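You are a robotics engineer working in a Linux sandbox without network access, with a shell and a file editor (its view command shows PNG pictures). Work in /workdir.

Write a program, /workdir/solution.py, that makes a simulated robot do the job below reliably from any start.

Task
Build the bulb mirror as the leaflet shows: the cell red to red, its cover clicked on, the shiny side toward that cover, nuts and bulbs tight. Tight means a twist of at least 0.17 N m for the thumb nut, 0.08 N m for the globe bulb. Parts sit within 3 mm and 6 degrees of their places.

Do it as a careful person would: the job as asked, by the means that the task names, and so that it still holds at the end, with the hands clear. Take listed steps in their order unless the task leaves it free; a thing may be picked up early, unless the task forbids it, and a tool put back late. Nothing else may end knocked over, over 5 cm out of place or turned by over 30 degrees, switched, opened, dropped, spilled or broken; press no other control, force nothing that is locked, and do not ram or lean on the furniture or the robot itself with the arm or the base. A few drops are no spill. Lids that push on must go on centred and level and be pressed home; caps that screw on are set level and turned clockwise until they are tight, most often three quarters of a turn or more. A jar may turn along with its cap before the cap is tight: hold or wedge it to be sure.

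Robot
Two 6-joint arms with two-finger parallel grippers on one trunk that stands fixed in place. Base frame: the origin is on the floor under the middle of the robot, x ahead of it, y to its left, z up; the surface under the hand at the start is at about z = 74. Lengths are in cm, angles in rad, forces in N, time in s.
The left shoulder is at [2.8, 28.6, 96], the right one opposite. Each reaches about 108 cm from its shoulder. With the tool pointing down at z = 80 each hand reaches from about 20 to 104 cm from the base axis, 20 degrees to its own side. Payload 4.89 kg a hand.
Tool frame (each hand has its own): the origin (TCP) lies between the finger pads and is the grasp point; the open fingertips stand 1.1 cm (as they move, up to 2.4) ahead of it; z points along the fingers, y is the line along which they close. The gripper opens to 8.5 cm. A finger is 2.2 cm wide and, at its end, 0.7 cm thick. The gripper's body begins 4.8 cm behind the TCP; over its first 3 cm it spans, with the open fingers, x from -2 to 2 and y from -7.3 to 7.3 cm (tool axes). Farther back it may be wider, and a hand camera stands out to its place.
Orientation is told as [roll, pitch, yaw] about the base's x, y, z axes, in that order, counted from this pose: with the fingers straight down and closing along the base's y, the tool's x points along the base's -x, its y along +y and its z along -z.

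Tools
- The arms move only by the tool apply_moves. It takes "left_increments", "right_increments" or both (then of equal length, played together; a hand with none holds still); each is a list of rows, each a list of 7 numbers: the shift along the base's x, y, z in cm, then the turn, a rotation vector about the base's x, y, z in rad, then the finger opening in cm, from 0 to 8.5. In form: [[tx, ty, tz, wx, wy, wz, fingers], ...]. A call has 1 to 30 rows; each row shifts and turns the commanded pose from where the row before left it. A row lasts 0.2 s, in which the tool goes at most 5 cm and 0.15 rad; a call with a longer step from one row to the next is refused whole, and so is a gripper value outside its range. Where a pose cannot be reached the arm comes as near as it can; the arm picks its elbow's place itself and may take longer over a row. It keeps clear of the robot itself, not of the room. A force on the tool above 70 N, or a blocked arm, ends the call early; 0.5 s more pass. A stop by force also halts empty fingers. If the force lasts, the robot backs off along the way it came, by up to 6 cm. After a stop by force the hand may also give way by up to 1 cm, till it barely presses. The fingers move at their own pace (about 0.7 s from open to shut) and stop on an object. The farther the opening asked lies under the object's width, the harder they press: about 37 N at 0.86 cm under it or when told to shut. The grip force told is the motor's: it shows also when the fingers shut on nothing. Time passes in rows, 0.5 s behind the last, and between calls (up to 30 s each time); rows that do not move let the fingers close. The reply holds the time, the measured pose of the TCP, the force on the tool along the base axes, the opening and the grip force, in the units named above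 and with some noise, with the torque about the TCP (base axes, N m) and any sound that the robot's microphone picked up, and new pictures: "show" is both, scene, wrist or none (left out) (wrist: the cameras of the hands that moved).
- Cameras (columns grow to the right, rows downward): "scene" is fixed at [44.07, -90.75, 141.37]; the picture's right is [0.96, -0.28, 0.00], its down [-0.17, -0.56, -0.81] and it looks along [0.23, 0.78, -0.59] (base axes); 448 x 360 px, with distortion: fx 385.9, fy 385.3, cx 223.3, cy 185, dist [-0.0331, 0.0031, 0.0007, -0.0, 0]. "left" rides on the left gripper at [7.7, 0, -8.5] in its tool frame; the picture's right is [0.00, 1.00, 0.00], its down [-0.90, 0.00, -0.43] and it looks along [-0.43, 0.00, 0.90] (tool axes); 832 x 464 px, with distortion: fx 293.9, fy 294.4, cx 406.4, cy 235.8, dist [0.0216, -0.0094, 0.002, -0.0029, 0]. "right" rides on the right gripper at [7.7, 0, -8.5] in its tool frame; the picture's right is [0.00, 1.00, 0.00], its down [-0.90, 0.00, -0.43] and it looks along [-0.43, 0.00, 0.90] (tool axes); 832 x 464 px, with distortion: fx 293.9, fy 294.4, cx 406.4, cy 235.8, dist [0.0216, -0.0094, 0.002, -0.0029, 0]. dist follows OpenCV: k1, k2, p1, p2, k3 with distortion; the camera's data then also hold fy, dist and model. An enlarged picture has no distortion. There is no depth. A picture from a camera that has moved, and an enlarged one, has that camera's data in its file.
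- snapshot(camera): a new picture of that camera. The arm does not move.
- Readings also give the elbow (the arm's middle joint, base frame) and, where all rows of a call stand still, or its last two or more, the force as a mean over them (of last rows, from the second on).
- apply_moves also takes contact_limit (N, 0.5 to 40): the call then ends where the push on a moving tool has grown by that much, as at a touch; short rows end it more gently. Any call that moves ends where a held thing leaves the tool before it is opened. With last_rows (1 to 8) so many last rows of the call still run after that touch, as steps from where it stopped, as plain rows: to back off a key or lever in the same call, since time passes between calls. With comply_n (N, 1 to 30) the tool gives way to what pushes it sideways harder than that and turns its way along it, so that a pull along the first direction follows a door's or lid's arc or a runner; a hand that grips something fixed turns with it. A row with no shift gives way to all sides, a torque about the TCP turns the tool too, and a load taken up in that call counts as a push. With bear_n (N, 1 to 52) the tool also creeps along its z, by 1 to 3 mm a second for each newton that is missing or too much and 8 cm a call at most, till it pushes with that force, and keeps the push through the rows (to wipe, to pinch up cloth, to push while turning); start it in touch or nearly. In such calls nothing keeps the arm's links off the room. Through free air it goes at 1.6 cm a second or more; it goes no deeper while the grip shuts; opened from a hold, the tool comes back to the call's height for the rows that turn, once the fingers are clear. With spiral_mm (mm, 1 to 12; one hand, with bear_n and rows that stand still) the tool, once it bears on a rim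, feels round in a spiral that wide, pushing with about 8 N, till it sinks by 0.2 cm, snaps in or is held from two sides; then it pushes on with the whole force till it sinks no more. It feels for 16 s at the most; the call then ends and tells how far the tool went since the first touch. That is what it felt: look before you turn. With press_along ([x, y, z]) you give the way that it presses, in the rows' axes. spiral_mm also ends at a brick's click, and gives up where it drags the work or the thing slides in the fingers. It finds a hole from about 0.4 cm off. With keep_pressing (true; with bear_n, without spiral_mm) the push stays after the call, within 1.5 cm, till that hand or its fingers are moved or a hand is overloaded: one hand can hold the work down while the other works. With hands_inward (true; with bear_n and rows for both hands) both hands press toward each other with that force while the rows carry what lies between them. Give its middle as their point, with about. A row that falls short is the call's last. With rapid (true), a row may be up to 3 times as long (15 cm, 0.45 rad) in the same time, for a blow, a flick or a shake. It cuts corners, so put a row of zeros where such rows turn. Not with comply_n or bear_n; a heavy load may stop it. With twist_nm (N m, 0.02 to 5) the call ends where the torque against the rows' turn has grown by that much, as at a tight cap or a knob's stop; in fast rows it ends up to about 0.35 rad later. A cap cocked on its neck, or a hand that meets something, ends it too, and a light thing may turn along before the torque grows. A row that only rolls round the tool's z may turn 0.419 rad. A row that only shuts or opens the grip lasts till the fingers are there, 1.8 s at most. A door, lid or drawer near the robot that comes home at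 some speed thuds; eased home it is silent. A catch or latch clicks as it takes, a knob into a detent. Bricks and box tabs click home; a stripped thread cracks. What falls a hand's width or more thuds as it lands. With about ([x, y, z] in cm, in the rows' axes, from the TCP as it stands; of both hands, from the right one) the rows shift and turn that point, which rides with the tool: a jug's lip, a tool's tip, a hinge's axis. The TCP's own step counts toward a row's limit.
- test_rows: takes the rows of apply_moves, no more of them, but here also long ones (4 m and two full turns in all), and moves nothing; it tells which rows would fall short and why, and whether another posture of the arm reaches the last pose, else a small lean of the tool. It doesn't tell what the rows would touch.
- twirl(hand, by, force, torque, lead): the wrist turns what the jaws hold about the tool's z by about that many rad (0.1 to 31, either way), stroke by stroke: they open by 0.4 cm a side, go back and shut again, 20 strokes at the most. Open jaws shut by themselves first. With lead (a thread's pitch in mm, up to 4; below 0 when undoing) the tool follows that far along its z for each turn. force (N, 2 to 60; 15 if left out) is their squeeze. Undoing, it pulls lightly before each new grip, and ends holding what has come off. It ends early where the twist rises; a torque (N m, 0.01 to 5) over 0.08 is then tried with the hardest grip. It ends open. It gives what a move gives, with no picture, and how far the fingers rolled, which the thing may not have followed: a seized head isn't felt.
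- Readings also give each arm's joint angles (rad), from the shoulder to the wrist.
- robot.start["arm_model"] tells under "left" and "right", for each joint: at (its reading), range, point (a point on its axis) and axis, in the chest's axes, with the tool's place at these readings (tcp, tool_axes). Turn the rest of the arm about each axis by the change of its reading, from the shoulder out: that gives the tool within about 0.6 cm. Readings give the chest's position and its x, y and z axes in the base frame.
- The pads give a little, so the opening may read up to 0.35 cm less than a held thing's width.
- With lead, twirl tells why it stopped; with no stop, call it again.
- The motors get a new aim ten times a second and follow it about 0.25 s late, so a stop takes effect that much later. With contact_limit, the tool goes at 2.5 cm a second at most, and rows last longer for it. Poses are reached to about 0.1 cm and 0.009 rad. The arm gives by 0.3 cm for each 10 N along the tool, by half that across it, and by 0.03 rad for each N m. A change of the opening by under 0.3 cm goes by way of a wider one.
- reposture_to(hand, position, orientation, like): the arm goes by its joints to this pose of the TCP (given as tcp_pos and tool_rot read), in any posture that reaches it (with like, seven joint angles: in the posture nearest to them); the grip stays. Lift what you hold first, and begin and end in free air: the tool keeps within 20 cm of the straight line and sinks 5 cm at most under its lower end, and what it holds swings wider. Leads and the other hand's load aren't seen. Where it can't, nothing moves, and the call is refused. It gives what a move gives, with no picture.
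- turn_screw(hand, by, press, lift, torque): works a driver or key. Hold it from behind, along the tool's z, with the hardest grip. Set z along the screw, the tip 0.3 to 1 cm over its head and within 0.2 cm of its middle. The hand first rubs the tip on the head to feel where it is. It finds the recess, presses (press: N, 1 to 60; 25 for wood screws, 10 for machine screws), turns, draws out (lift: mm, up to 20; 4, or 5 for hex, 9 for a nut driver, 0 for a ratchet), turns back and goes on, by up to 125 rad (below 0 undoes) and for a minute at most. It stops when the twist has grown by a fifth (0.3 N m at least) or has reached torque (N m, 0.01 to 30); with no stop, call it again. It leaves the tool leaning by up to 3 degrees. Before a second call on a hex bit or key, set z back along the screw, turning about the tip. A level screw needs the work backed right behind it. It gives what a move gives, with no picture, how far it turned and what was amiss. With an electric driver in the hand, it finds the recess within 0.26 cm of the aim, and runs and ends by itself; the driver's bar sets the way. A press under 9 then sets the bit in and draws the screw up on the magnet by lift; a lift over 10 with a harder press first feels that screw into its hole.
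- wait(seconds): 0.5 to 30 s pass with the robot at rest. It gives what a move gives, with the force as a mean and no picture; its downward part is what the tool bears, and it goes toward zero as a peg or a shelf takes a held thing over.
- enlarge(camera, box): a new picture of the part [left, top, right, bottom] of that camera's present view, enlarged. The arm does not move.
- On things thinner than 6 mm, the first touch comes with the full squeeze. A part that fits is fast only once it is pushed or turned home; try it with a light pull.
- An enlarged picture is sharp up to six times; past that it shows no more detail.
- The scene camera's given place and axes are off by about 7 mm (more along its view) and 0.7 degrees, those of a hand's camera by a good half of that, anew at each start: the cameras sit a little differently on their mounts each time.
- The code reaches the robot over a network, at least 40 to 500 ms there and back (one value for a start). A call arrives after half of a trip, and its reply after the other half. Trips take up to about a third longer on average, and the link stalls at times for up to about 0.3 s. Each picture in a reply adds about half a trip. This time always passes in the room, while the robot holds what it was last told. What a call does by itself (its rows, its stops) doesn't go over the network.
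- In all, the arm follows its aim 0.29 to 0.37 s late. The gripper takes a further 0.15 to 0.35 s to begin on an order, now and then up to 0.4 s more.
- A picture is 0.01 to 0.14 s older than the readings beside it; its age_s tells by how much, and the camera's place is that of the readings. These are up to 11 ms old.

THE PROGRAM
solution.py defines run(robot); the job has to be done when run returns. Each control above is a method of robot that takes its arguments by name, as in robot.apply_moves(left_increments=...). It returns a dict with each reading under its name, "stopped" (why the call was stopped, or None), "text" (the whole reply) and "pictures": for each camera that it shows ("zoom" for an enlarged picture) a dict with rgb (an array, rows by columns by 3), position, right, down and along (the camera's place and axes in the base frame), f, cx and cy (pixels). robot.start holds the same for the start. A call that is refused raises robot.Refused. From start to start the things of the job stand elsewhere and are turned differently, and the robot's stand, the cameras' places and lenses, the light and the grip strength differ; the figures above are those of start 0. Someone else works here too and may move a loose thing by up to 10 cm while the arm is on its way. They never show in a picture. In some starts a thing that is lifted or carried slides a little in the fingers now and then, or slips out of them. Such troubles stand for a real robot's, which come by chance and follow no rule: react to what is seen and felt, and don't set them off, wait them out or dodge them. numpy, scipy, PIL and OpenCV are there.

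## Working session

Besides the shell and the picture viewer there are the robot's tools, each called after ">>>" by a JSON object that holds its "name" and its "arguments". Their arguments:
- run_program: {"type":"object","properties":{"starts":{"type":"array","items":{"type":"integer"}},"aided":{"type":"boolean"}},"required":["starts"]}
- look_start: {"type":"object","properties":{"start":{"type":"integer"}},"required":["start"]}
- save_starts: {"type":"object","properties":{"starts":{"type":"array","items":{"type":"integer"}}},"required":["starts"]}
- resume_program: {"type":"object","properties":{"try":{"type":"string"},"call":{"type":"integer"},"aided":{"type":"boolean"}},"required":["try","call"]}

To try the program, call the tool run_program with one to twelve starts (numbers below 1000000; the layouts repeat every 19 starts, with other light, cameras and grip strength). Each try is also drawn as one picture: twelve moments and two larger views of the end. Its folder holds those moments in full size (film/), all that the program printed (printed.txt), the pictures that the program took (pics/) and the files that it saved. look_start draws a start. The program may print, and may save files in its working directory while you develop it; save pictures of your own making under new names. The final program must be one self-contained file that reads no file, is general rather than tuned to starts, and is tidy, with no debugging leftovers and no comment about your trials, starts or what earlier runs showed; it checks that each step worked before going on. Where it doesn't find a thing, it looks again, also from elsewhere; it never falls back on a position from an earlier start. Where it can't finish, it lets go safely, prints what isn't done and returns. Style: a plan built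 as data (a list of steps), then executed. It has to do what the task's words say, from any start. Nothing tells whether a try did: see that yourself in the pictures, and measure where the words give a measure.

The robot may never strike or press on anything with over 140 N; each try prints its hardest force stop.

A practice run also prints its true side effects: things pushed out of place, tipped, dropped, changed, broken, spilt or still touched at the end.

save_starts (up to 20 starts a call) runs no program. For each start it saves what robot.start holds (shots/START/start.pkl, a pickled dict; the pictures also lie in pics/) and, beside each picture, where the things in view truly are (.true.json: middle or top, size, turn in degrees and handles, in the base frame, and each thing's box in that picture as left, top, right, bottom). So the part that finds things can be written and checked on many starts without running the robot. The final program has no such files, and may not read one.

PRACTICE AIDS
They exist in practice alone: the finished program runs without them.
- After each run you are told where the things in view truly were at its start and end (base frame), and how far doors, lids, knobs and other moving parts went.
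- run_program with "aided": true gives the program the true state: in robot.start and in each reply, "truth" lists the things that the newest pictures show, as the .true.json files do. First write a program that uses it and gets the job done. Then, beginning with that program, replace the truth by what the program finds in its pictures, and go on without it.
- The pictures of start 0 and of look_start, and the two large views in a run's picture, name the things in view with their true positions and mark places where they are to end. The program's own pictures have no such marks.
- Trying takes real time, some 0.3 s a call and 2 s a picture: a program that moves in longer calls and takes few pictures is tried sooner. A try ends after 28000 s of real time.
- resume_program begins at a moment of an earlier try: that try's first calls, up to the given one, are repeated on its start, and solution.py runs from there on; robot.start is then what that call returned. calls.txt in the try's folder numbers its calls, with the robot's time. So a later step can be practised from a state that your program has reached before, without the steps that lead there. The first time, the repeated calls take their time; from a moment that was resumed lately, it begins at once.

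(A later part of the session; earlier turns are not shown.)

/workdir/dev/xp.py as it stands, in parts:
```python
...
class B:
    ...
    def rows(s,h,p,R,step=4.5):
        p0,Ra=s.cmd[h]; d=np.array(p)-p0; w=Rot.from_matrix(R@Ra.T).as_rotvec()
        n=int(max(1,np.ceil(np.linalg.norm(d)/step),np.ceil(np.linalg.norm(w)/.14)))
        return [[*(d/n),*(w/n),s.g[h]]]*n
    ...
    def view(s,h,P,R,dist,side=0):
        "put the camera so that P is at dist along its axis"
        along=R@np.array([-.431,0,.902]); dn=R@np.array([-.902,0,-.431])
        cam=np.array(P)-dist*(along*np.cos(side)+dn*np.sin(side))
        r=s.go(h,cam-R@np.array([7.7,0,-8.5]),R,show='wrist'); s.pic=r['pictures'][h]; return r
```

```bash
mkdir -p /workdir/src; cd /workdir; cat > src/a_geometry.py <<'E'
# ---------------------------------------------------------------- geometry
EX, EY, EZ = np.eye(3)
DOWN = np.diag([-1.0, 1.0, -1.0])


def unit(v):
    v = np.asarray(v, float)
    return v / (np.linalg.norm(v, axis=-1, keepdims=True) + 1e-12)


def rot(vector):
    return cv2.Rodrigues(np.asarray(vector, float))[0]


def rotvec(matrix):
    return Rotation.from_matrix(matrix[:3, :3]).as_rotvec()


def frame(place=(0, 0, 0), axes=np.eye(3)):
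    pose = np.eye(4)
    pose[:3, :3], pose[:3, 3] = axes, place
    return pose


def inverse(pose):
    return frame(-pose[:3, :3].T @ pose[:3, 3], pose[:3, :3].T)


def carry(pose, points):
    return np.asarray(points, float) @ pose[:3, :3].T + pose[:3, 3]


def shifted(pose, step):
    return frame(pose[:3, 3] + step, pose[:3, :3])


def twist(change):
    return frame(change[:3], rot(change[3:]))


def heading(vector):
    return np.arctan2(vector[1], vector[0])


def wrap(angle):
    return (angle + np.pi) % (2 * np.pi) - np.pi


def angle_between(a, b):
    return np.arccos(np.clip(unit(a) @ unit(b), -1, 1))


def turn_onto(a, b):
    """The shortest rotation that takes direction a to direction b."""
    axis = np.cross(a, b)
    if np.linalg.norm(axis) < 1e-9:
        axis = np.cross(a, [0.6, 0.64, 0.48])
    return rot(unit(axis) * angle_between(a, b))


def blend(a, b, share):
    turn = rotvec(b[:3, :3] @ a[:3, :3].T)
    return frame(a[:3, 3] + share * (b[:3, 3] - a[:3, 3]), rot(share * turn) @ a[:3, :3])


def gap(a, b):
    """Distance (cm) and angle (rad) between two poses."""
    return np.linalg.norm(a[:3, 3] - b[:3, 3]), np.linalg.norm(rotvec(b[:3, :3] @ a[:3, :3].T))
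E
cat > dev/meas.py <<'E'
import numpy as np, cv2, pickle, sys
from scipy.spatial.transform import Rotation
from scipy.optimize import least_squares
exec(open('/workdir/src/a_geometry.py').read())
class View:
    def __init__(s,pic,hand):
        s.hand=hand; s.rgb=pic['rgb']; s.img=s.rgb.astype(np.float32)
        A=np.array([pic['right'],pic['down'],pic['along']],float).T; U,_,Vt=np.linalg.svd(A)
        s.told=frame(pic['position'],U@Vt); s.f=np.array([pic['f'],pic.get('fy',pic['f'])],float); s.c=np.array([pic['cx'],pic['cy']],float); s.dist=pic.get('dist')
    def project(s,P,pose):
        q=carry(inverse(pose),P); x=q[...,:2]/np.maximum(q[...,2:],.1)
        if s.dist is not None:
            k1,k2,p1,p2,k3=s.dist; r=np.minimum((x**2).sum(-1),4); a,b=x[...,0],x[...,1]; g=1+r*(k1+r*(k2+r*k3))
            x=np.stack([a*g+2*p1*a*b+p2*(r+2*a*a),b*g+p1*(r+2*b*b)+2*p2*a*b],-1)
        return x*s.f+s.c
class Shape:
    def __init__(s): s.rows=[]; s.solids=[]; s.balls=[]; s.names=[]
    def add(s,X,T,A,B,r,name):
        n=len(X); s.names.append(name); s.rows.append(np.hstack([X]+[np.broadcast_to(v,(n,3)) for v in(T,A,B)]+[np.full((n,1),r),np.full((n,1),len(s.names)-1)]))
    def line(s,p,q,A,B=None,r=0,name=''):
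        p,q=np.array(p,float),np.array(q,float); L=np.linalg.norm(q-p); n=int(max(3,min(24,L/.2+.137)))
        t=(np.arange(n)+.5)/n; m=min(.25,.12/L); t=m+(1-2*m)*t
        s.add(p+t[:,None]*(q-p),unit(q-p),np.array(A,float),np.array(A if B is None else B,float),r,name)
    def box(s,lo,hi,r=0,name='',skip=(),solid=True):
        lo,hi=np.array(lo,float),np.array(hi,float); E=np.eye(3)
        if solid: s.solids.append(('b',lo,hi,r))
        for k in range(3):
            i,j=(k+1)%3,(k+2)%3
            for a in(-1,1):
                for b in(-1,1):
                    nm='-+'[a>0]+'xyz'[i]+'-+'[b>0]+'xyz'[j]
                    if any(t in nm for t in skip): continue
                    p=(lo+hi)/2+((hi-lo)/2-r)*(a*E[i]+b*E[j]); d=((hi-lo)/2-r)*E[k]
                    s.line(p-d,p+d,a*E[i],b*E[j],r,name+nm)
    def ring(s,c,R,A,side=0,r=0,name='',n=32):
        t=(np.arange(n)+.5)*2*np.pi/n; u=np.stack([np.cos(t),np.sin(t),0*t],1); A=np.array(A,float)
        s.add(c+(R-r*side)*u-r*A,np.cross(EZ,u),A,side*u if side else A,r,name)
    def rod(s,x,y,z0,z1,R,name='',solid=True,ends=(),r=0):
        if solid: s.solids.append(('c',np.array([x-R,y-R,z0]),np.array([x+R,y+R,z1]),r))
        s.line([x,y,z0],[x,y,z1],0*EZ,r=R,name=name+'a'); s.line([x,y,z1],[x,y,z0],0*EZ,r=R,name=name+'b')
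        for e in ends: s.ring(np.array([x,y,z1 if e>0 else z0]),R,e*EZ,1,r,name+('top' if e>0 else 'bot'))
    def ball(s,c,R,name=''):
        s.balls.append((np.array(c,float),R)); s.solids.append(('s',np.array(c)-R,np.array(c)+R,0))
    def samples(s,eye):
        M=np.vstack(s.rows); X,T,A,B,r,idx=M[:,:3],M[:,3:6],M[:,6:9],M[:,9:12],M[:,12],M[:,13]
        v=unit(X-eye); n=unit(np.cross(T,v)); fa,fb=(A*v).sum(1),(B*v).sum(1); rod=~A.any(1)
        n*=np.where(((A+B)*n).sum(1)<0,-1,1)[:,None]
        sil=(fa*fb<0); ok=rod|(sil&(np.minimum(fa,fb)<-.06))|((r==0)&(fa<-.1)&(fb<-.1))
        P=X+n*r[:,None]
        for c,R in s.balls:
            w=unit(c-eye); d=np.linalg.norm(c-eye); a=unit(np.cross(w,[.3,.2,.93])); t=np.arange(48)*2*np.pi/48
            u=np.cos(t)[:,None]*a+np.sin(t)[:,None]*np.cross(w,a)
            P=np.vstack([P,c-w*R*R/d+u*R*np.sqrt(1-(R/d)**2)]); T=np.vstack([T,np.cross(w,u)]); n=np.vstack([n,u]); ok=np.r_[ok,np.ones(48,bool)]; idx=np.r_[idx,np.full(48,-1)]
        return P,T,n,ok,idx.astype(int)
def hidden(solids,P,eye,grow):
    d=eye-P; out=np.zeros(len(P),bool); d=np.where(abs(d)<1e-9,1e-9,d)
    for kind,lo,hi,r in solids:
        g=grow-.42*r if grow<0 else grow
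        lo,hi=lo-g,hi+g; a,b=(lo-P)/d,(hi-P)/d; t0,t1=np.minimum(a,b).max(1),np.maximum(a,b).min(1)
        if kind!='b':
            k=2 if kind=='c' else 3; o=(P-(lo+hi)/2)[:,:k]; e=d[:,:k]; ee=(e*e).sum(1); m=-(o*e).sum(1)/ee
            q=m*m-((o*o).sum(1)-((hi-lo)[0]/2)**2)/ee; h=np.sqrt(np.maximum(q,0)); t0,t1=np.maximum(t0,m-h),np.where(q>0,np.minimum(t1,m+h),-1)
        out|=(t1>np.maximum(t0,0))&(t0<1)
    return out
MOUNT=frame([7.7,0,-8.5],np.array([[0,1,0],[-.9023,0,-.4311],[-.4311,0,.9023]]).T)
FING=[('b',np.array([-1.3,s*4.6-.7,-3]),np.array([1.3,s*4.6+.7,1.3]),0) for s in(-1,1)]+[('b',np.array([-2,s*5.2-2.2,-8]),np.array([2,s*5.2+2.2,-1.5]),0) for s in(-1,1)]
def measure(view,cam,pose,shape,L):
    eye=carry(inverse(pose),cam[:3,3]); P,T,n,ok,idx=shape.samples(eye)
    ok&=~hidden(shape.solids,P,eye,-.03)
    tool=view.told@inverse(MOUNT); ok&=~hidden(FING,carry(inverse(tool)@pose,P),MOUNT[:3,3],.1)
    u=view.project(carry(pose,P),cam); t=unit(view.project(carry(pose,P+.01*T),cam)-u); m=t[:,::-1]*[1,-1]
    m*=np.sign(((view.project(carry(pose,P+.01*n),cam)-u)*m).sum(1))[:,None]
    H,W=view.img.shape[:2]; ok&=(u>L+4).all(1)&(u<[W-L-5,H-L-5]).all(1)
    I=np.flatnonzero(ok); s=np.arange(-L-3,L+3.01,.5)
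    if not len(I): return I,u[I],m[I],u[I],idx[I]
    prof=0
    for o in(-2,-1,0,1,2):
        g=(u[I,None]+s[None,:,None]*m[I,None]+o*t[I,None]).astype(np.float32); prof=prof+cv2.remap(view.img,g[...,0],g[...,1],cv2.INTER_CUBIC)/5
    from scipy.ndimage import gaussian_filter1d as G
    mag=np.linalg.norm(G(prof,1.6,axis=1,order=1),axis=2)*2
    pk=(mag[:,1:-1]>mag[:,:-2])&(mag[:,1:-1]>=mag[:,2:])&(abs(s[1:-1])<=L)
    sc=np.where(pk,mag[:,1:-1]*np.exp(-.5*(s[1:-1]/(.6*L))**2),0); k=sc.argmax(1)+1; J=np.arange(len(I))
    a,b,c=mag[J,k-1],mag[J,k],mag[J,k+1]; off=s[k]+.25*(a-c)/np.minimum(a-2*b+c,-1e-6); good=(sc.max(1)>0)&(b>3)
    return I[good],(u[I]+off[:,None]*m[I])[good],m[I][good],u[I][good],idx[I][good]
def solve(views,build,geo,pose,cal,free,dof=(0,1,2,3,4,5),calhands=(),Ls=(16,10,6,4,3,3),extra=None,verbose=True):
    geo=dict(geo); cal=dict(cal); dof=list(dof)
    for L in Ls:
        sh=build(geo); ms=[measure(v,v.told@cal[v.hand],pose,sh,max(2,int(L*(1 if v.dist is None else .5)))) for v in views]
        def un(x):
            d=np.zeros(6); d[dof]=x[:len(dof)]; k=len(dof); c=dict(cal)
            for h in calhands: c[h]=cal[h]@twist(x[k:k+6]); k+=6
            g=dict(geo)
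            for f in free: g[f]=geo[f]+x[k]; k+=1
            return frame(pose[:3,3]+d[:3],rot(d[3:])@pose[:3,:3]),c,g
        def res(x,split=False):
            p,c,g=un(x); s=build(g) if free else sh; out=[]
            for v,(I,u,m,_,_) in zip(views,ms):
                cam=v.told@c[v.hand]; P=s.samples(carry(inverse(p),cam[:3,3]))[0][I]
                out.append(((v.project(carry(p,P),cam)-u)*m).sum(1))
            return out if split else np.concatenate(out+[x*.5])
        x=np.zeros(len(dof)+6*len(calhands)+len(free))
        for it in range(3):
            r=res(x); J=np.stack([(res(x+1e-5*e)-r)/1e-5 for e in np.eye(len(x))],1) if it==0 else J
            for _ in range(1):
                dx=np.zeros(len(x))
                for __ in range(6):
                    w=1/(1+((r+J@dx)/(.12*L+.1))**2); dx=-np.linalg.solve(J.T@(J*w[:,None]),J.T@(w*r))
            x=x+dx
        rs=res(x,True); pose,cal,geo=un(x)
    if verbose:
        print('pose',pose[:3,3].round(3),np.degrees(Rotation.from_matrix(pose[:3,:3]).as_euler('xyz')).round(2)); print({f:round(float(geo[f]),3) for f in free})
        print('med|r|',[(len(r),round(float(np.median(abs(r))),2)) for r in rs if len(r)])
        for h in calhands: print(h,cal[h][:3,3].round(3),np.degrees(rotvec(cal[h])).round(3))
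    return pose,cal,geo
def draw(views,build,geo,pose,cal,out,cols=2,L=4):
    ims=[]; sh=build(geo)
    for v in views:
        I,u,m,u0,idx=measure(v,v.told@cal[v.hand],pose,sh,L); im=v.rgb[:461,:,::-1].copy()
        for a,b in zip(u,u0): cv2.circle(im,tuple(np.round(b*8).astype(int)),8,(0,255,0) if np.linalg.norm(a-b)<1 else (0,0,255),-1,cv2.LINE_AA,3)
        ims.append(im)
    while len(ims)%cols: ims.append(ims[0]*0)
    cv2.imwrite(out,np.vstack([np.hstack(ims[i:i+cols]) for i in range(0,len(ims),cols)]))
def yawpose(p,yaw): return frame(p,rot(EZ*np.radians(yaw)))
E
cat > dev/m_foot.py <<'E'
from meas import *
D=pickle.load(open('/workdir/runs/005_start2/data.pkl','rb'))
def foot(g):
    s=Shape(); h=g['h']
    s.box([-g['L'],-g['W'],0],[g['L'],g['W'],h],g['r'],'slab',skip=['-z'])
    for k in(-1,1):
        s.rod(k*g['rx'],g['ry'],h+1,g['top']-2,g['rr'],'rod')
        s.box([k*g['px']-g['pt'],g['cy']-g['pw'],h],[k*g['px']+g['pt'],g['cy']+g['pw'],g['ph']],g['pr'],'plate',skip=['-z'])
        x=k*g['mx']; a,b=g['ma'],g['mb']; y=g['my']; z=g['mz']
        for j in(-1,1):
            if k<0: s.line([x-a,y+j*b,z],[x+a,y+j*b,z],EZ)
            else:
                for i in(-1,1):
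                    s.line([x+i*b,y+j*b,z],[x+i*a,y+j*b,z],EZ); s.line([x+j*b,y+i*b,z],[x+j*b,y+i*a,z],EZ)
    return s
g=dict(h=2.0,L=11.8,W=4.5,r=.2,rx=10,ry=2,top=16.3,rr=.3,px=3.55,pt=.15,cy=-2.4,pw=1.4,ph=3.8,pr=.08,mx=4.95,ma=.5,mb=.1,my=-2.4,mz=2.0)
if __name__=='__main__':
    V=[View(d['zoom'],d['hand']) for d in D if d['name']=='foot']
    cal={'left':np.eye(4),'right':np.eye(4)}; pose=yawpose([60.5,7,74],-90)
    pose,cal,g=solve(V,foot,g,pose,cal,[],(0,1,5),('left','right'),Ls=(24,20,14,10))
    pose,cal,g=solve(V,foot,g,pose,cal,['h','ry','cy','px','ph','mx','my','mz'],(0,1,5),('left','right'),Ls=(12,8,6))
    pose,cal,g=solve(V,foot,g,pose,cal,[k for k in g if k!='top'],(0,1,5),('left','right'),Ls=(5,4,3,3))
    draw(V[:6],foot,g,pose,cal,'/workdir/tmp/d.png')
    pickle.dump((pose,cal,g),open('/workdir/tmp/cal5.pkl','wb'))
E
cd dev; time python3 m_foot.py
```

```text
pose [60.456  6.979 74.   ] [  0.    0.  -90.1]
{}
med|r| [(292, 0.36), (280, 0.58), (192, 0.58), (210, 0.67), (215, 0.73), (161, 0.97), (268, 0.52), (280, 0.69), (196, 0.65), (214, 0.59), (221, 0.59), (169, 0.46)]
left [ 0.102  0.014 -0.217] [-0.011 -0.082  0.103]
right [ 0.12  -0.279  0.713] [-0.119  0.062  0.264]
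pose [60.458  6.981 74.   ] [  0.     0.   -90.05]
{'h': 2.036, 'ry': 2.007, 'cy': -2.504, 'px': 3.493, 'ph': 3.84, 'mx': 5.013, 'my': -2.4, 'mz': 2.2}
med|r| [(269, 0.14), (280, 0.31), (194, 0.17), (215, 0.27), (223, 0.26), (166, 0.52), (267, 0.44), (280, 0.33), (194, 0.31), (225, 0.33), (224, 0.52), (173, 0.24)]
left [ 0.088  0.    -0.214] [-0.058 -0.054  0.04 ]
right [ 0.108 -0.293  0.707] [-0.174  0.095  0.214]Traceback (most recent call last):
  File "/workdir/dev/m_foot.py", line 22, in <module>
    pose,cal,g=solve(V,foot,g,pose,cal,[k for k in g if k!='top'],(0,1,5),('left','right'),Ls=(5,4,3,3))
               ~~~~~^^^^^^^^^^^^^^^^^^^^^^^^^^^^^^^^^^^^^^^^^^^^^^^^^^^^^^^^^^^^^^^^^^^^^^^^^^^^^^^^^^^^
  File "/workdir/dev/meas.py", line 103, in solve
    r=res(x); J=np.stack([(res(x+1e-5*e)-r)/1e-5 for e in np.eye(len(x))],1) if it==0 else J
  File "/workdir/dev/meas.py", line 98, in res
    cam=v.told@c[v.hand]; P=s.samples(carry(inverse(p),cam[:3,3]))[0][I]
                            ~~~~~~~~~~~~~~~~~~~~~~~~~~~~~~~~~~~~~~~~~^^^
IndexError: index 366 is out of bounds for axis 0 with size 366

real	0m5.099s
user	0m5.148s
sys	0m0.915s
```

View /workdir/tmp/d.png

```text
The path /workdir/tmp/d.png does not exist. Please provide a valid path.
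```

```bash
cd /workdir/dev; python3 - <<'E'
s=open('meas.py').read()
s=s.replace("n=int(max(3,min(24,L/.2+.137)))","n=int(max(3,min(24,L/.2+.137))); n=COUNT.setdefault(len(s.rows),n)")
s=s.replace("class Shape:","COUNT={}\nclass Shape:")
s=s.replace("geo=dict(geo); cal=dict(cal); dof=list(dof)","geo=dict(geo); cal=dict(cal); dof=list(dof); COUNT.clear()")
open('meas.py','w').write(s)
E
sed -i 's/my=-2.4/my=-2.5/; s/cy=-2.4/cy=-2.5/' m_foot.py; time python3 m_foot.py
```

```text
pose [60.47   6.979 74.   ] [  0.     0.   -90.13]
{}
med|r| [(270, 0.47), (280, 0.6), (192, 0.59), (210, 0.37), (215, 0.45), (161, 0.94), (268, 0.74), (280, 0.65), (196, 0.73), (213, 0.48), (221, 0.86), (169, 0.93)]
left [ 0.12   0.06  -0.233] [ 0.064 -0.118  0.129]
right [ 0.12  -0.254  0.707] [-0.085  0.061  0.293]
pose [60.458  6.981 74.   ] [  0.     0.   -90.05]
{'h': 2.036, 'ry': 2.007, 'cy': -2.504, 'px': 3.493, 'ph': 3.841, 'mx': 5.013, 'my': -2.4, 'mz': 2.2}
med|r| [(269, 0.14), (280, 0.31), (194, 0.18), (215, 0.27), (223, 0.26), (166, 0.53), (267, 0.44), (280, 0.33), (194, 0.31), (225, 0.33), (224, 0.52), (173, 0.24)]
left [ 0.088  0.    -0.214] [-0.059 -0.055  0.04 ]
right [ 0.108 -0.293  0.707] [-0.174  0.095  0.215]
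pose [60.46  6.98 74.  ] [  0.     0.   -90.03]
{'h': 2.215, 'L': 11.7, 'W': 4.456, 'r': 0.385, 'rx': 9.92, 'ry': 1.989, 'rr': 0.294, 'px': 3.462, 'pt': 0.143, 'cy': -2.379, 'pw': 1.279, 'ph': 3.903, 'pr': 0.107, 'mx': 4.969, 'ma': 0.5, 'mb': 0.088, 'my': -2.378, 'mz': 2.237}
med|r| [(268, 0.12), (281, 0.26), (195, 0.16), (218, 0.21), (222, 0.14), (168, 0.6), (263, 0.35), (279, 0.17), (196, 0.17), (227, 0.17), (225, 0.49), (176, 0.13)]
left [ 0.087 -0.077  0.053] [-0.131 -0.056  0.014]
right [ 0.113 -0.366  0.961] [-0.251  0.087  0.19 ]
real	0m5.691s
user	0m6.927s
sys	0m0.583s
```

View /workdir/tmp/d.png

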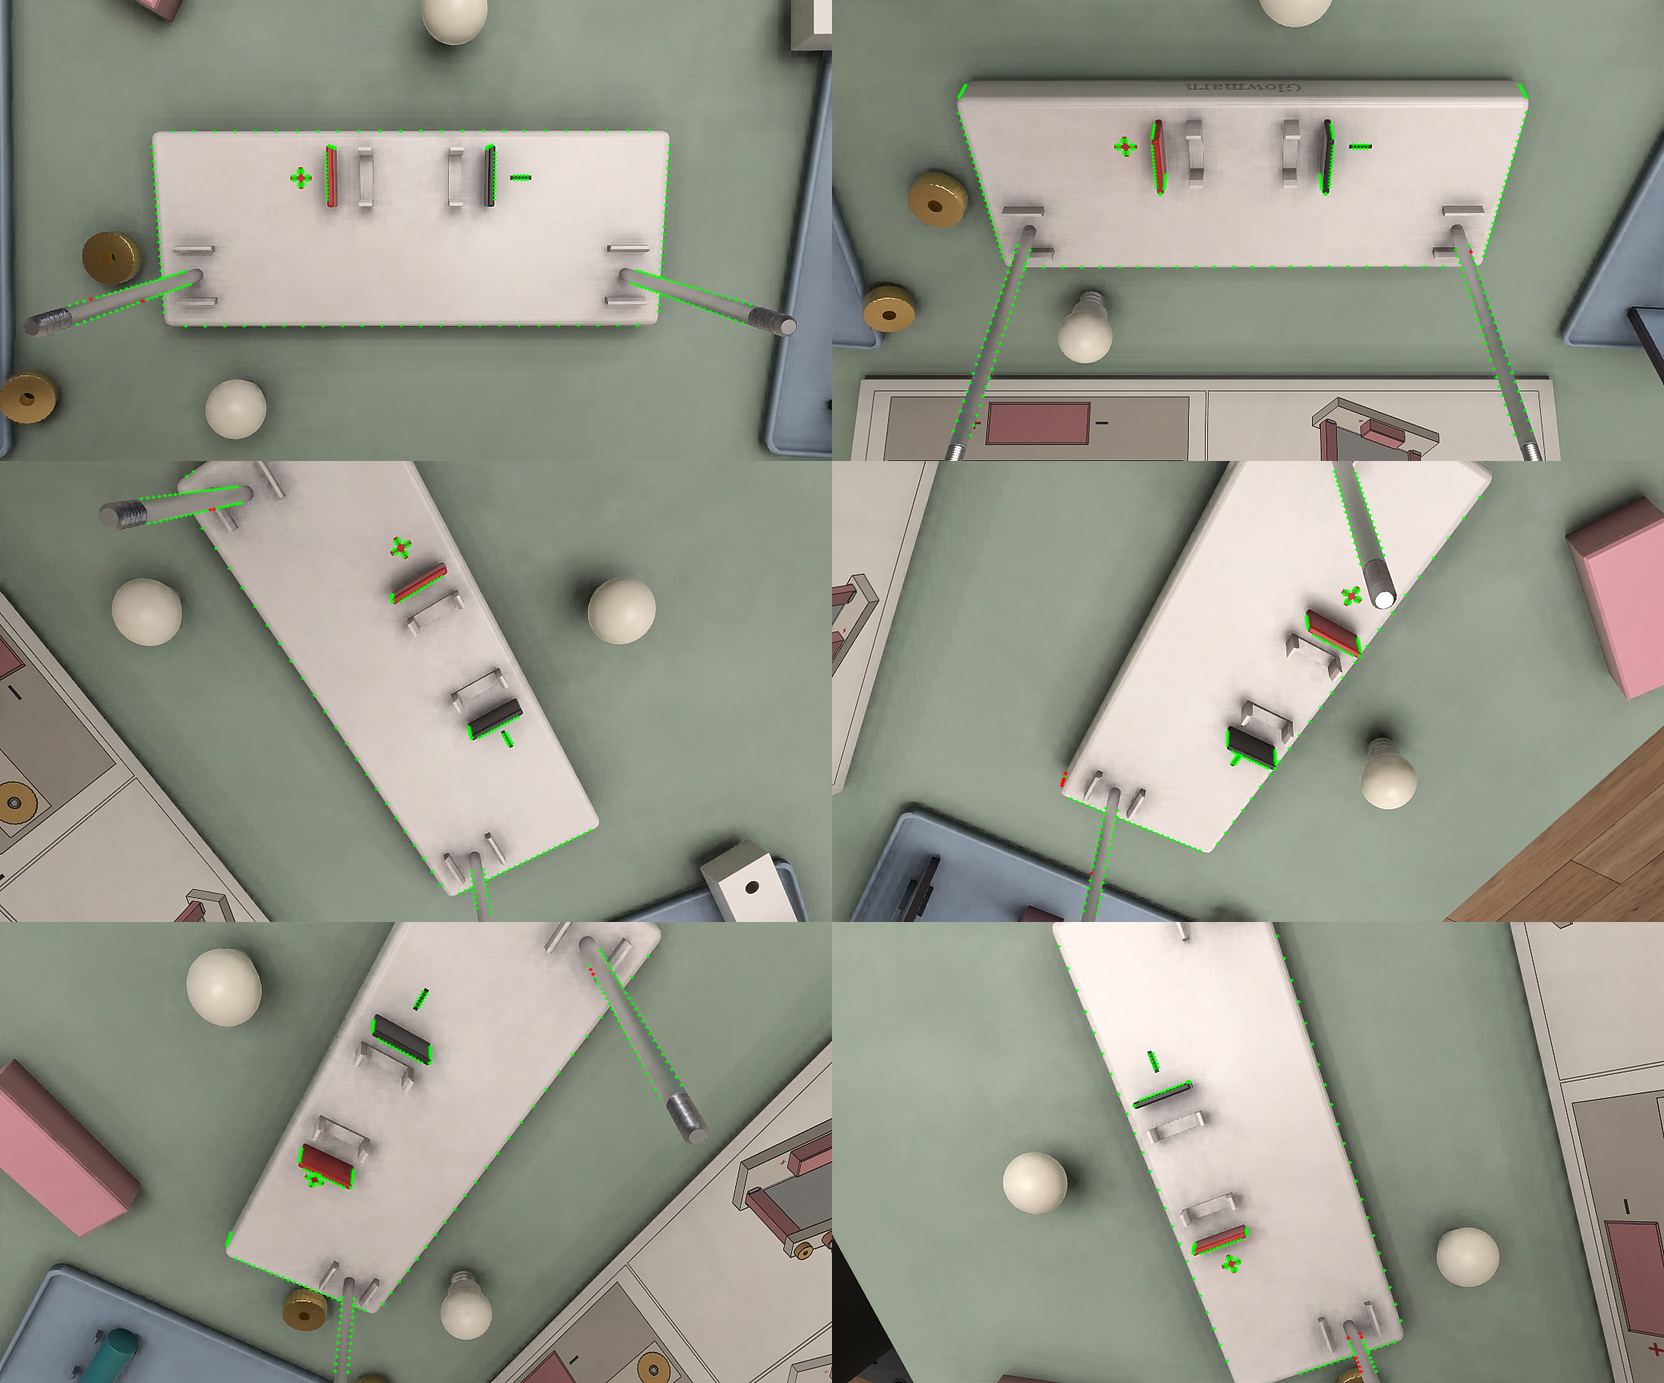

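```bash
cd /workdir/dev; cat > m_foot2.py <<'E'
from m_foot import *
import meas
pose,cal,g=pickle.load(open('/workdir/tmp/cal5.pkl','rb'))
V=[View(d['zoom'],d['hand']) for d in D if d['name']=='foot']
VF=[View(d['full'],d['hand']) for d in D if d['name']=='foot']
g.update(L=11.8,W=4.5,rx=10,ry=2,px=3.49,mx=5,cy=-2.4,my=-2.4,h=2.2)
fr=[k for k in g if k not in('top','L','W','rx','h')]
for fs in (.99,.995,1,1.005,1.01):
    for v in V: v.f0=getattr(v,'f0',v.f); v.f=v.f0*fs
    print('--',fs); p2,c2,g2=solve(V,foot,g,pose,cal,fr,(0,1,2,5),('left','right'),Ls=(8,5,3,3))
E
python3 m_foot2.py
```

```text
-- 0.99
pose [60.456  6.981 74.015] [  0.     0.   -90.03]
{'r': 0.396, 'ry': 2.005, 'rr': 0.297, 'px': 3.494, 'pt': 0.144, 'cy': -2.397, 'pw': 1.291, 'ph': 3.875, 'pr': 0.11, 'mx': 5.015, 'ma': 0.5, 'mb': 0.089, 'my': -2.399, 'mz': 2.198}
med|r| [(262, 0.14), (271, 0.37), (189, 0.17), (208, 0.21), (213, 0.14), (161, 0.46), (257, 0.31), (270, 0.23), (190, 0.27), (219, 0.3), (216, 0.45), (169, 0.2)]
left [ 0.066 -0.1    0.072] [-0.248 -0.022  0.01 ]
right [ 0.147 -0.385  0.986] [-0.354  0.037  0.184]
-- 0.995
pose [60.459  6.981 74.009] [  0.     0.   -90.03]
{'r': 0.407, 'ry': 2.005, 'rr': 0.297, 'px': 3.492, 'pt': 0.144, 'cy': -2.397, 'pw': 1.29, 'ph': 3.885, 'pr': 0.111, 'mx': 5.012, 'ma': 0.5, 'mb': 0.089, 'my': -2.398, 'mz': 2.207}
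med|r| [(262, 0.12), (272, 0.32), (189, 0.15), (207, 0.24), (213, 0.11), (161, 0.5), (257, 0.31), (270, 0.19), (189, 0.22), (218, 0.23), (214, 0.45), (169, 0.18)]
left [ 0.075 -0.073 -0.063] [-0.195 -0.035  0.009]
right [ 0.132 -0.36   0.853] [-0.305  0.059  0.189]
-- 1
pose [60.46   6.981 74.003] [  0.     0.   -90.02]
{'r': 0.422, 'ry': 2.005, 'rr': 0.297, 'px': 3.49, 'pt': 0.145, 'cy': -2.397, 'pw': 1.29, 'ph': 3.893, 'pr': 0.112, 'mx': 5.009, 'ma': 0.5, 'mb': 0.089, 'my': -2.398, 'mz': 2.213}
med|r| [(262, 0.13), (272, 0.28), (187, 0.15), (207, 0.23), (213, 0.13), (161, 0.59), (257, 0.32), (271, 0.19), (188, 0.18), (218, 0.19), (215, 0.48), (170, 0.15)]
left [ 0.077 -0.038 -0.194] [-0.126 -0.036  0.003]
right [ 0.119 -0.327  0.725] [-0.242  0.08   0.183]
-- 1.005
pose [60.461  6.98  73.992] [  0.   0. -90.]
{'r': 0.434, 'ry': 2.005, 'rr': 0.297, 'px': 3.487, 'pt': 0.146, 'cy': -2.396, 'pw': 1.29, 'ph': 3.904, 'pr': 0.115, 'mx': 5.006, 'ma': 0.5, 'mb': 0.089, 'my': -2.396, 'mz': 2.222}
med|r| [(261, 0.13), (272, 0.24), (189, 0.22), (207, 0.18), (213, 0.13), (161, 0.66), (257, 0.32), (271, 0.23), (187, 0.17), (216, 0.14), (216, 0.48), (170, 0.12)]
left [ 0.078  0.001 -0.324] [-0.052 -0.033 -0.011]
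right [ 0.104 -0.292  0.598] [-0.17   0.106  0.163]
-- 1.01
pose [60.461  6.98  73.98 ] [  0.     0.   -89.97]
{'r': 0.445, 'ry': 2.006, 'rr': 0.297, 'px': 3.485, 'pt': 0.146, 'cy': -2.395, 'pw': 1.29, 'ph': 3.915, 'pr': 0.117, 'mx': 5.003, 'ma': 0.5, 'mb': 0.089, 'my': -2.395, 'mz': 2.233}
med|r| [(262, 0.15), (272, 0.22), (188, 0.32), (207, 0.18), (213, 0.11), (161, 0.69), (256, 0.35), (271, 0.27), (188, 0.2), (216, 0.15), (215, 0.45), (170, 0.1)]
left [ 0.08   0.033 -0.455] [ 0.009 -0.03  -0.033]
right [ 0.085 -0.26   0.467] [-0.107  0.141  0.134]
```

```bash
cd /workdir/dev; cat > m_foot3.py <<'E'
from m_foot import *
pose,cal,g=pickle.load(open('/workdir/tmp/cal5.pkl','rb'))
DD=[d for d in D if d['name']=='foot']
V=[View(d['zoom'],d['hand']) for d in DD]
VF=[View(d['full'],d['hand']) for d in DD]
g.update(L=11.8,W=4.5,rx=10,ry=2,px=3.49,mx=5,cy=-2.4,my=-2.4,h=2.2,r=.42,pw=1.29,ph=3.9,pr=.11,mz=2.21,mb=.09,rr=.297)
pose,cal,g=solve(V,foot,g,pose,cal,[],(0,1,2,5),('left','right'),Ls=(8,5,3,3))
pickle.dump((pose,cal,g),open('/workdir/tmp/cal5b.pkl','wb'))
for v,vf,d in zip(V,VF,DD):
    o=[]
    for w in (v,vf):
        I,u,m,u0,_=measure(w,w.told@cal[w.hand],pose,foot(g),3); r=((u-u0)*m).sum(1); ww=np.ones(len(r))
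        for _ in range(5):
            x=np.linalg.lstsq(m*ww[:,None],r*ww,rcond=None)[0]; e=r-m@x; ww=1/np.sqrt(1+(e/.3)**2)
        o+=[x.round(2),round(float(np.median(abs(e))),2)]
    dd=inverse(vf.told)@v.told
    h=d['hand']; T=frame(d['read'][h+'_tcp_pos'],Rotation.from_euler('xyz',d['read'][h+'_tool_rot']).as_matrix()@DOWN); M=inverse(T)@vf.told
    print(*o,round(v.f[0]/vf.f[0],2),dd[:3,3].round(3),np.degrees(rotvec(dd)).round(3),'| mount',M[:3,3].round(2),np.degrees(rotvec(inverse(MOUNT)@M)).round(2))
E
python3 m_foot3.py
```

```text
pose [60.463  6.98  74.003] [  0.     0.   -90.02]
{}
med|r| [(262, 0.13), (270, 0.3), (187, 0.14), (206, 0.21), (212, 0.13), (161, 0.62), (257, 0.32), (269, 0.19), (188, 0.2), (217, 0.18), (213, 0.48), (169, 0.14)]
left [ 0.076 -0.042 -0.194] [-0.135 -0.035  0.008]
right [ 0.122 -0.336  0.726] [-0.257  0.073  0.188]
[-0.01  0.02] 0.13 [-0.33 -0.27] 0.26 2.32 [-0.  0. -0.] [ 0.006  0.    -0.   ] | mount [ 7.73  0.02 -8.4 ] [ 0.05 -0.07 -0.01]
[ 0.35 -0.05] 0.13 [-0.1 -0.5] 0.12 2.49 [0. 0. 0.] [-0.004  0.003  0.   ] | mount [ 7.73  0.04 -8.4 ] [ 0.02 -0.04 -0.11]
[-0.29  0.01] 0.14 [-0.3 -0.3] 0.19 2.32 [ 0.  0. -0.] [0. 0. 0.] | mount [ 7.68  0.02 -8.43] [ 0.12 -0.01 -0.  ]
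[-0.17 -0.17] 0.12 [-0.36 -0.4 ] 0.13 2.55 [ 0.    -0.006  0.008] [0.001 0.    0.004] | mount [ 7.66 -0.01 -8.39] [ 0.1   0.01 -0.02]
[0.06 0.02] 0.14 [-0.26 -0.36] 0.2 2.49 [-0.    -0.007  0.008] [-0.001  0.    -0.002] | mount [ 7.69 -0.01 -8.43] [ 0.06 -0.03 -0.03]
[-0.71  0.39] 0.11 [-0.57 -0.05] 0.21 2.25 [-0.003 -0.009 -0.003] [-0.001 -0.003 -0.   ] | mount [ 7.66 -0.03 -8.43] [ 0. -0.  0.]
[-0.7  -0.13] 0.12 [-0.56 -0.3 ] 0.26 2.32 [ 0.  0. -0.] [-0.001 -0.    -0.   ] | mount [ 7.7   0.01 -8.48] [ 0.05 -0.13 -0.07]
[0.1  0.21] 0.14 [-0.19 -0.27] 0.17 2.49 [ 0. -0.  0.] [0. 0. 0.] | mount [ 7.67 -0.01 -8.52] [ 0.1  -0.   -0.03]
[-0.22  0.18] 0.15 [-0.47 -0.27] 0.2 2.34 [ 0.  0. -0.] [ 0.001 -0.002  0.   ] | mount [ 7.7   0.   -8.48] [ 0.03 -0.06 -0.06]
[0.14 0.24] 0.13 [-0.36 -0.15] 0.24 2.55 [ 0.009 -0.004 -0.003] [-0.002  0.001 -0.   ] | mount [ 7.68 -0.02 -8.47] [-0.02  0.03 -0.01]
[ 0.24 -0.64] 0.16 [-0.15 -0.66] 0.29 2.49 [-0.    -0.006  0.008] [-0.002  0.001  0.   ] | mount [ 7.68  0.04 -8.47] [ 0.15 -0.04 -0.05]
[-0.07 -0.01] 0.13 [-0.26 -0.28] 0.22 2.26 [-0.    -0.003  0.01 ] [-0.001  0.003  0.   ] | mount [ 7.66  0.04 -8.5 ] [ 0.07  0.05 -0.03]
```

```bash
cd /workdir/dev; sed -i "s/s.c=np.array(\[pic\['cx'\],pic\['cy'\]\],float)/s.c=np.array([pic['cx'],pic['cy']],float)-.5/" meas.py; python3 m_foot3.py | head -5; cat > m_parts.py <<'E'
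from meas import *
D=pickle.load(open('/workdir/runs/005_start2/data.pkl','rb'))
fp,cal,fg=pickle.load(open('/workdir/tmp/cal5b.pkl','rb'))
def VV(n): return [View(d['zoom'],d['hand']) for d in D if d['name']==n]
def cover(g):
    s=Shape(); s.box([-g['L'],-g['W'],0],[g['L'],g['W'],g['H']],g['r']); return s
def cell(g):
    s=Shape(); s.rod(0,0,-g['L'],g['L'],g['R'],ends=(-1,1),r=g['r']); 
    t=(np.arange(32)+.5)*2*np.pi/32; u=np.stack([np.cos(t),np.sin(t),0*t],1); s.add(u*g['R']+EZ*g['b'],np.cross(EZ,u),u,u,0,'band'); return s
def nut(g):
    s=Shape(); s.rod(0,0,g['z0'],g['H'],g['R'],ends=(-1,1)); s.ring(EZ*g['H'],g['hr'],EZ); return s
def bulb(g):
    s=Shape(); s.ball(EZ*g['c'],g['R']); s.rod(0,0,.15,g['z1'],g['r']); return s
def post(g):
    s=Shape(); a,b,w,H=g['a'],g['b'],g['w'],g['H']; s.solids.append(('b',np.array([-a,-w,0]),np.array([b,w,H]),0))
    s.line([-a,-w,H],[-a,w,H],EZ,-EX); s.line([g['gx'],-.4,H],[g['gx'],.4,H],EZ); s.line([-a,-w,0],[-a,w,0],-EZ,-EX)
    for k in(-1,1):
        for z,n in((H,EZ),(0,-EZ)):
            s.line([-a,k*w,z],[b,k*w,z],n,k*EY); s.line([b,k*w,z],[b,k*.55,z],n,EX)
        s.line([-a,k*w,0],[-a,k*w,H],-EX,k*EY); s.line([b,k*w,0],[b,k*w,H],EX,k*EY)
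        s.line([g['gx'],k*g['gt'],H],[b,k*g['gt'],H],EZ); s.line([b,k*g['gw'],1],[b,k*g['gw'],H-1],EX)
    s.ring(EZ*H,g['cr'],EZ); s.ring(EZ*(H-g['cd']),g['hr'],EZ); s.solids[0][2][2]-=.5
    return s
def panel(g):
    s=Shape(); s.box([-g['L'],-g['T'],0],[g['L'],g['T'],g['H']],g['r']); return s
def bar(g):
    s=Shape(); H=g['H']; s.box([-g['L'],-g['W'],0],[g['L'],g['W'],H])
    for k in(-1,1): s.ring([k*g['hx'],0,H],g['hr'],EZ,n=16)
    for k in(-1,0,1):
        s.rod(k*g['sx'],0,H,g['top'],g['R'],ends=(1,),r=g['r']); s.ring([k*g['sx'],0,g['top']],g['ir'],EZ,n=16)
    return s
M=dict(
cover=(cover,dict(L=4,W=1.65,H=2.5,r=.1),yawpose([46.7,-3.6,74],-29),(0,1,5)),
cell=(cell,dict(L=3.2,R=.9,r=.05,b=2.1),frame([53,-17.8,75.4],rot(EZ*np.radians(-96))@rot(EY*np.pi/2)),(0,1,2,3,5)),
nut=(nut,dict(z0=.3,H=1.3,R=1.2,hr=.32),yawpose([61.8,-7.5,74],0),(0,1)),
bulb=(bulb,dict(c=3.1,R=1.4,z1=1.1,r=.65),yawpose([67.7,-20.7,74.5],0),(0,1)),
post=(post,dict(a=1,b=1.4,w=1,H=11,gx=.7,gt=.5,gw=.32,cr=.52,hr=.36,cd=.2),yawpose([62.2,30.7,74.5],176),(0,1,5)),
panel=(panel,dict(L=9.15,T=.25,H=10.9,r=.03),yawpose([69.8,37.3,74.5],-94),(0,1,3,5)),
bar=(bar,dict(L=11.4,W=1.5,H=1.8,hx=10,hr=.35,sx=5.2,top=3.2,R=1.1,r=.05,ir=.85),frame([50.7,35.5,76.7],rot(EZ*np.radians(-90))@rot(EX*np.radians(10)))@frame([0,0,-1.6]),range(6)))
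if __name__=='__main__':
  out={}
  for n in sys.argv[1:]:
    b,g,p,dof=M[n]; V=VV(n); print('=====',n)
    p,_,g=solve(V,b,g,p,cal,[],dof,Ls=(20,14,10),verbose=False)
    p,_,g=solve(V,b,g,p,cal,list(g),dof,Ls=(14,10,7,5,4,3,3))
    draw(V[:4],b,g,p,cal,f'/workdir/tmp/d_{n}.png',cols=4)
E
python3 m_parts.py cover cell nut bulb post panel bar; cd ..; python3 - <<'E'
import cv2,numpy as np
rows=[]
for n in 'cover cell nut bulb post panel bar'.split():
    i=cv2.imread(f'/workdir/tmp/d_{n}.png'); rows.append(np.hstack([i[:,k*832+116:k*832+716] for k in range(3)]))
cv2.imwrite('/workdir/tmp/m1.png',cv2.resize(np.vstack(rows),None,fx=.7,fy=.7,interpolation=cv2.INTER_AREA))
E
```

```text
pose [60.463  6.979 73.999] [  0.   0. -90.]
{}
med|r| [(262, 0.13), (270, 0.3), (187, 0.14), (206, 0.23), (212, 0.13), (161, 0.59), (257, 0.33), (269, 0.18), (188, 0.19), (217, 0.19), (214, 0.48), (169, 0.13)]
left [ 0.071 -0.048 -0.184] [-0.1   -0.061 -0.01 ]
right [ 0.118 -0.337  0.734] [-0.216  0.046  0.168]
===== cover
pose [46.628 -3.618 74.   ] [  0.     0.   -29.37]
{'L': 3.992, 'W': 1.657, 'H': 2.27, 'r': -0.059}
med|r| [(70, 0.1), (100, 0.15), (62, 0.83)]
===== cell
pose [ 52.985 -17.738  75.327] [  6.49  89.95 -89.34]
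{'L': 3.192, 'R': 0.918, 'r': 0.085, 'b': 2.061}
med|r| [(93, 0.41), (92, 0.96), (77, 0.11)]
===== nut
pose [61.761 -7.528 74.   ] [0. 0. 0.]
{'z0': 0.282, 'H': 1.262, 'R': 1.238, 'hr': 0.339}
med|r| [(66, 0.47), (87, 0.4), (83, 1.07)]
===== bulb
pose [ 67.678 -20.657  74.5  ] [0. 0. 0.]
{'c': 3.028, 'R': 1.395, 'z1': 1.1, 'r': 0.716}
med|r| [(48, 0.15), (53, 0.5), (54, 1.01)]
===== post
pose [62.173 30.692 74.5  ] [  0.     0.   176.47]
{'a': 1.004, 'b': 1.396, 'w': 0.996, 'H': 10.991, 'gx': 0.709, 'gt': 0.494, 'gw': 0.315, 'cr': 0.368, 'hr': 0.36, 'cd': 0.143}
med|r| [(162, 0.23), (248, 0.28), (231, 0.24), (196, 0.46)]
===== panel
pose [69.804 37.269 74.5  ] [-0.000e+00  4.000e-02 -9.348e+01]
{'L': 9.088, 'T': 0.22, 'H': 10.854, 'r': -0.045}
med|r| [(102, 0.8), (78, 0.64), (91, 0.09), (78, 0.21)]
===== bar
pose [50.933 35.508 75.194] [ 1.000e+01 -2.000e-02 -8.963e+01]
{'L': 11.392, 'W': 1.5, 'H': 1.751, 'hx': 10.002, 'hr': 0.363, 'sx': 5.196, 'top': 3.175, 'R': 1.127, 'r': 0.017, 'ir': 0.891}
med|r| [(260, 0.19), (192, 0.32), (284, 0.19), (236, 0.26)]
```

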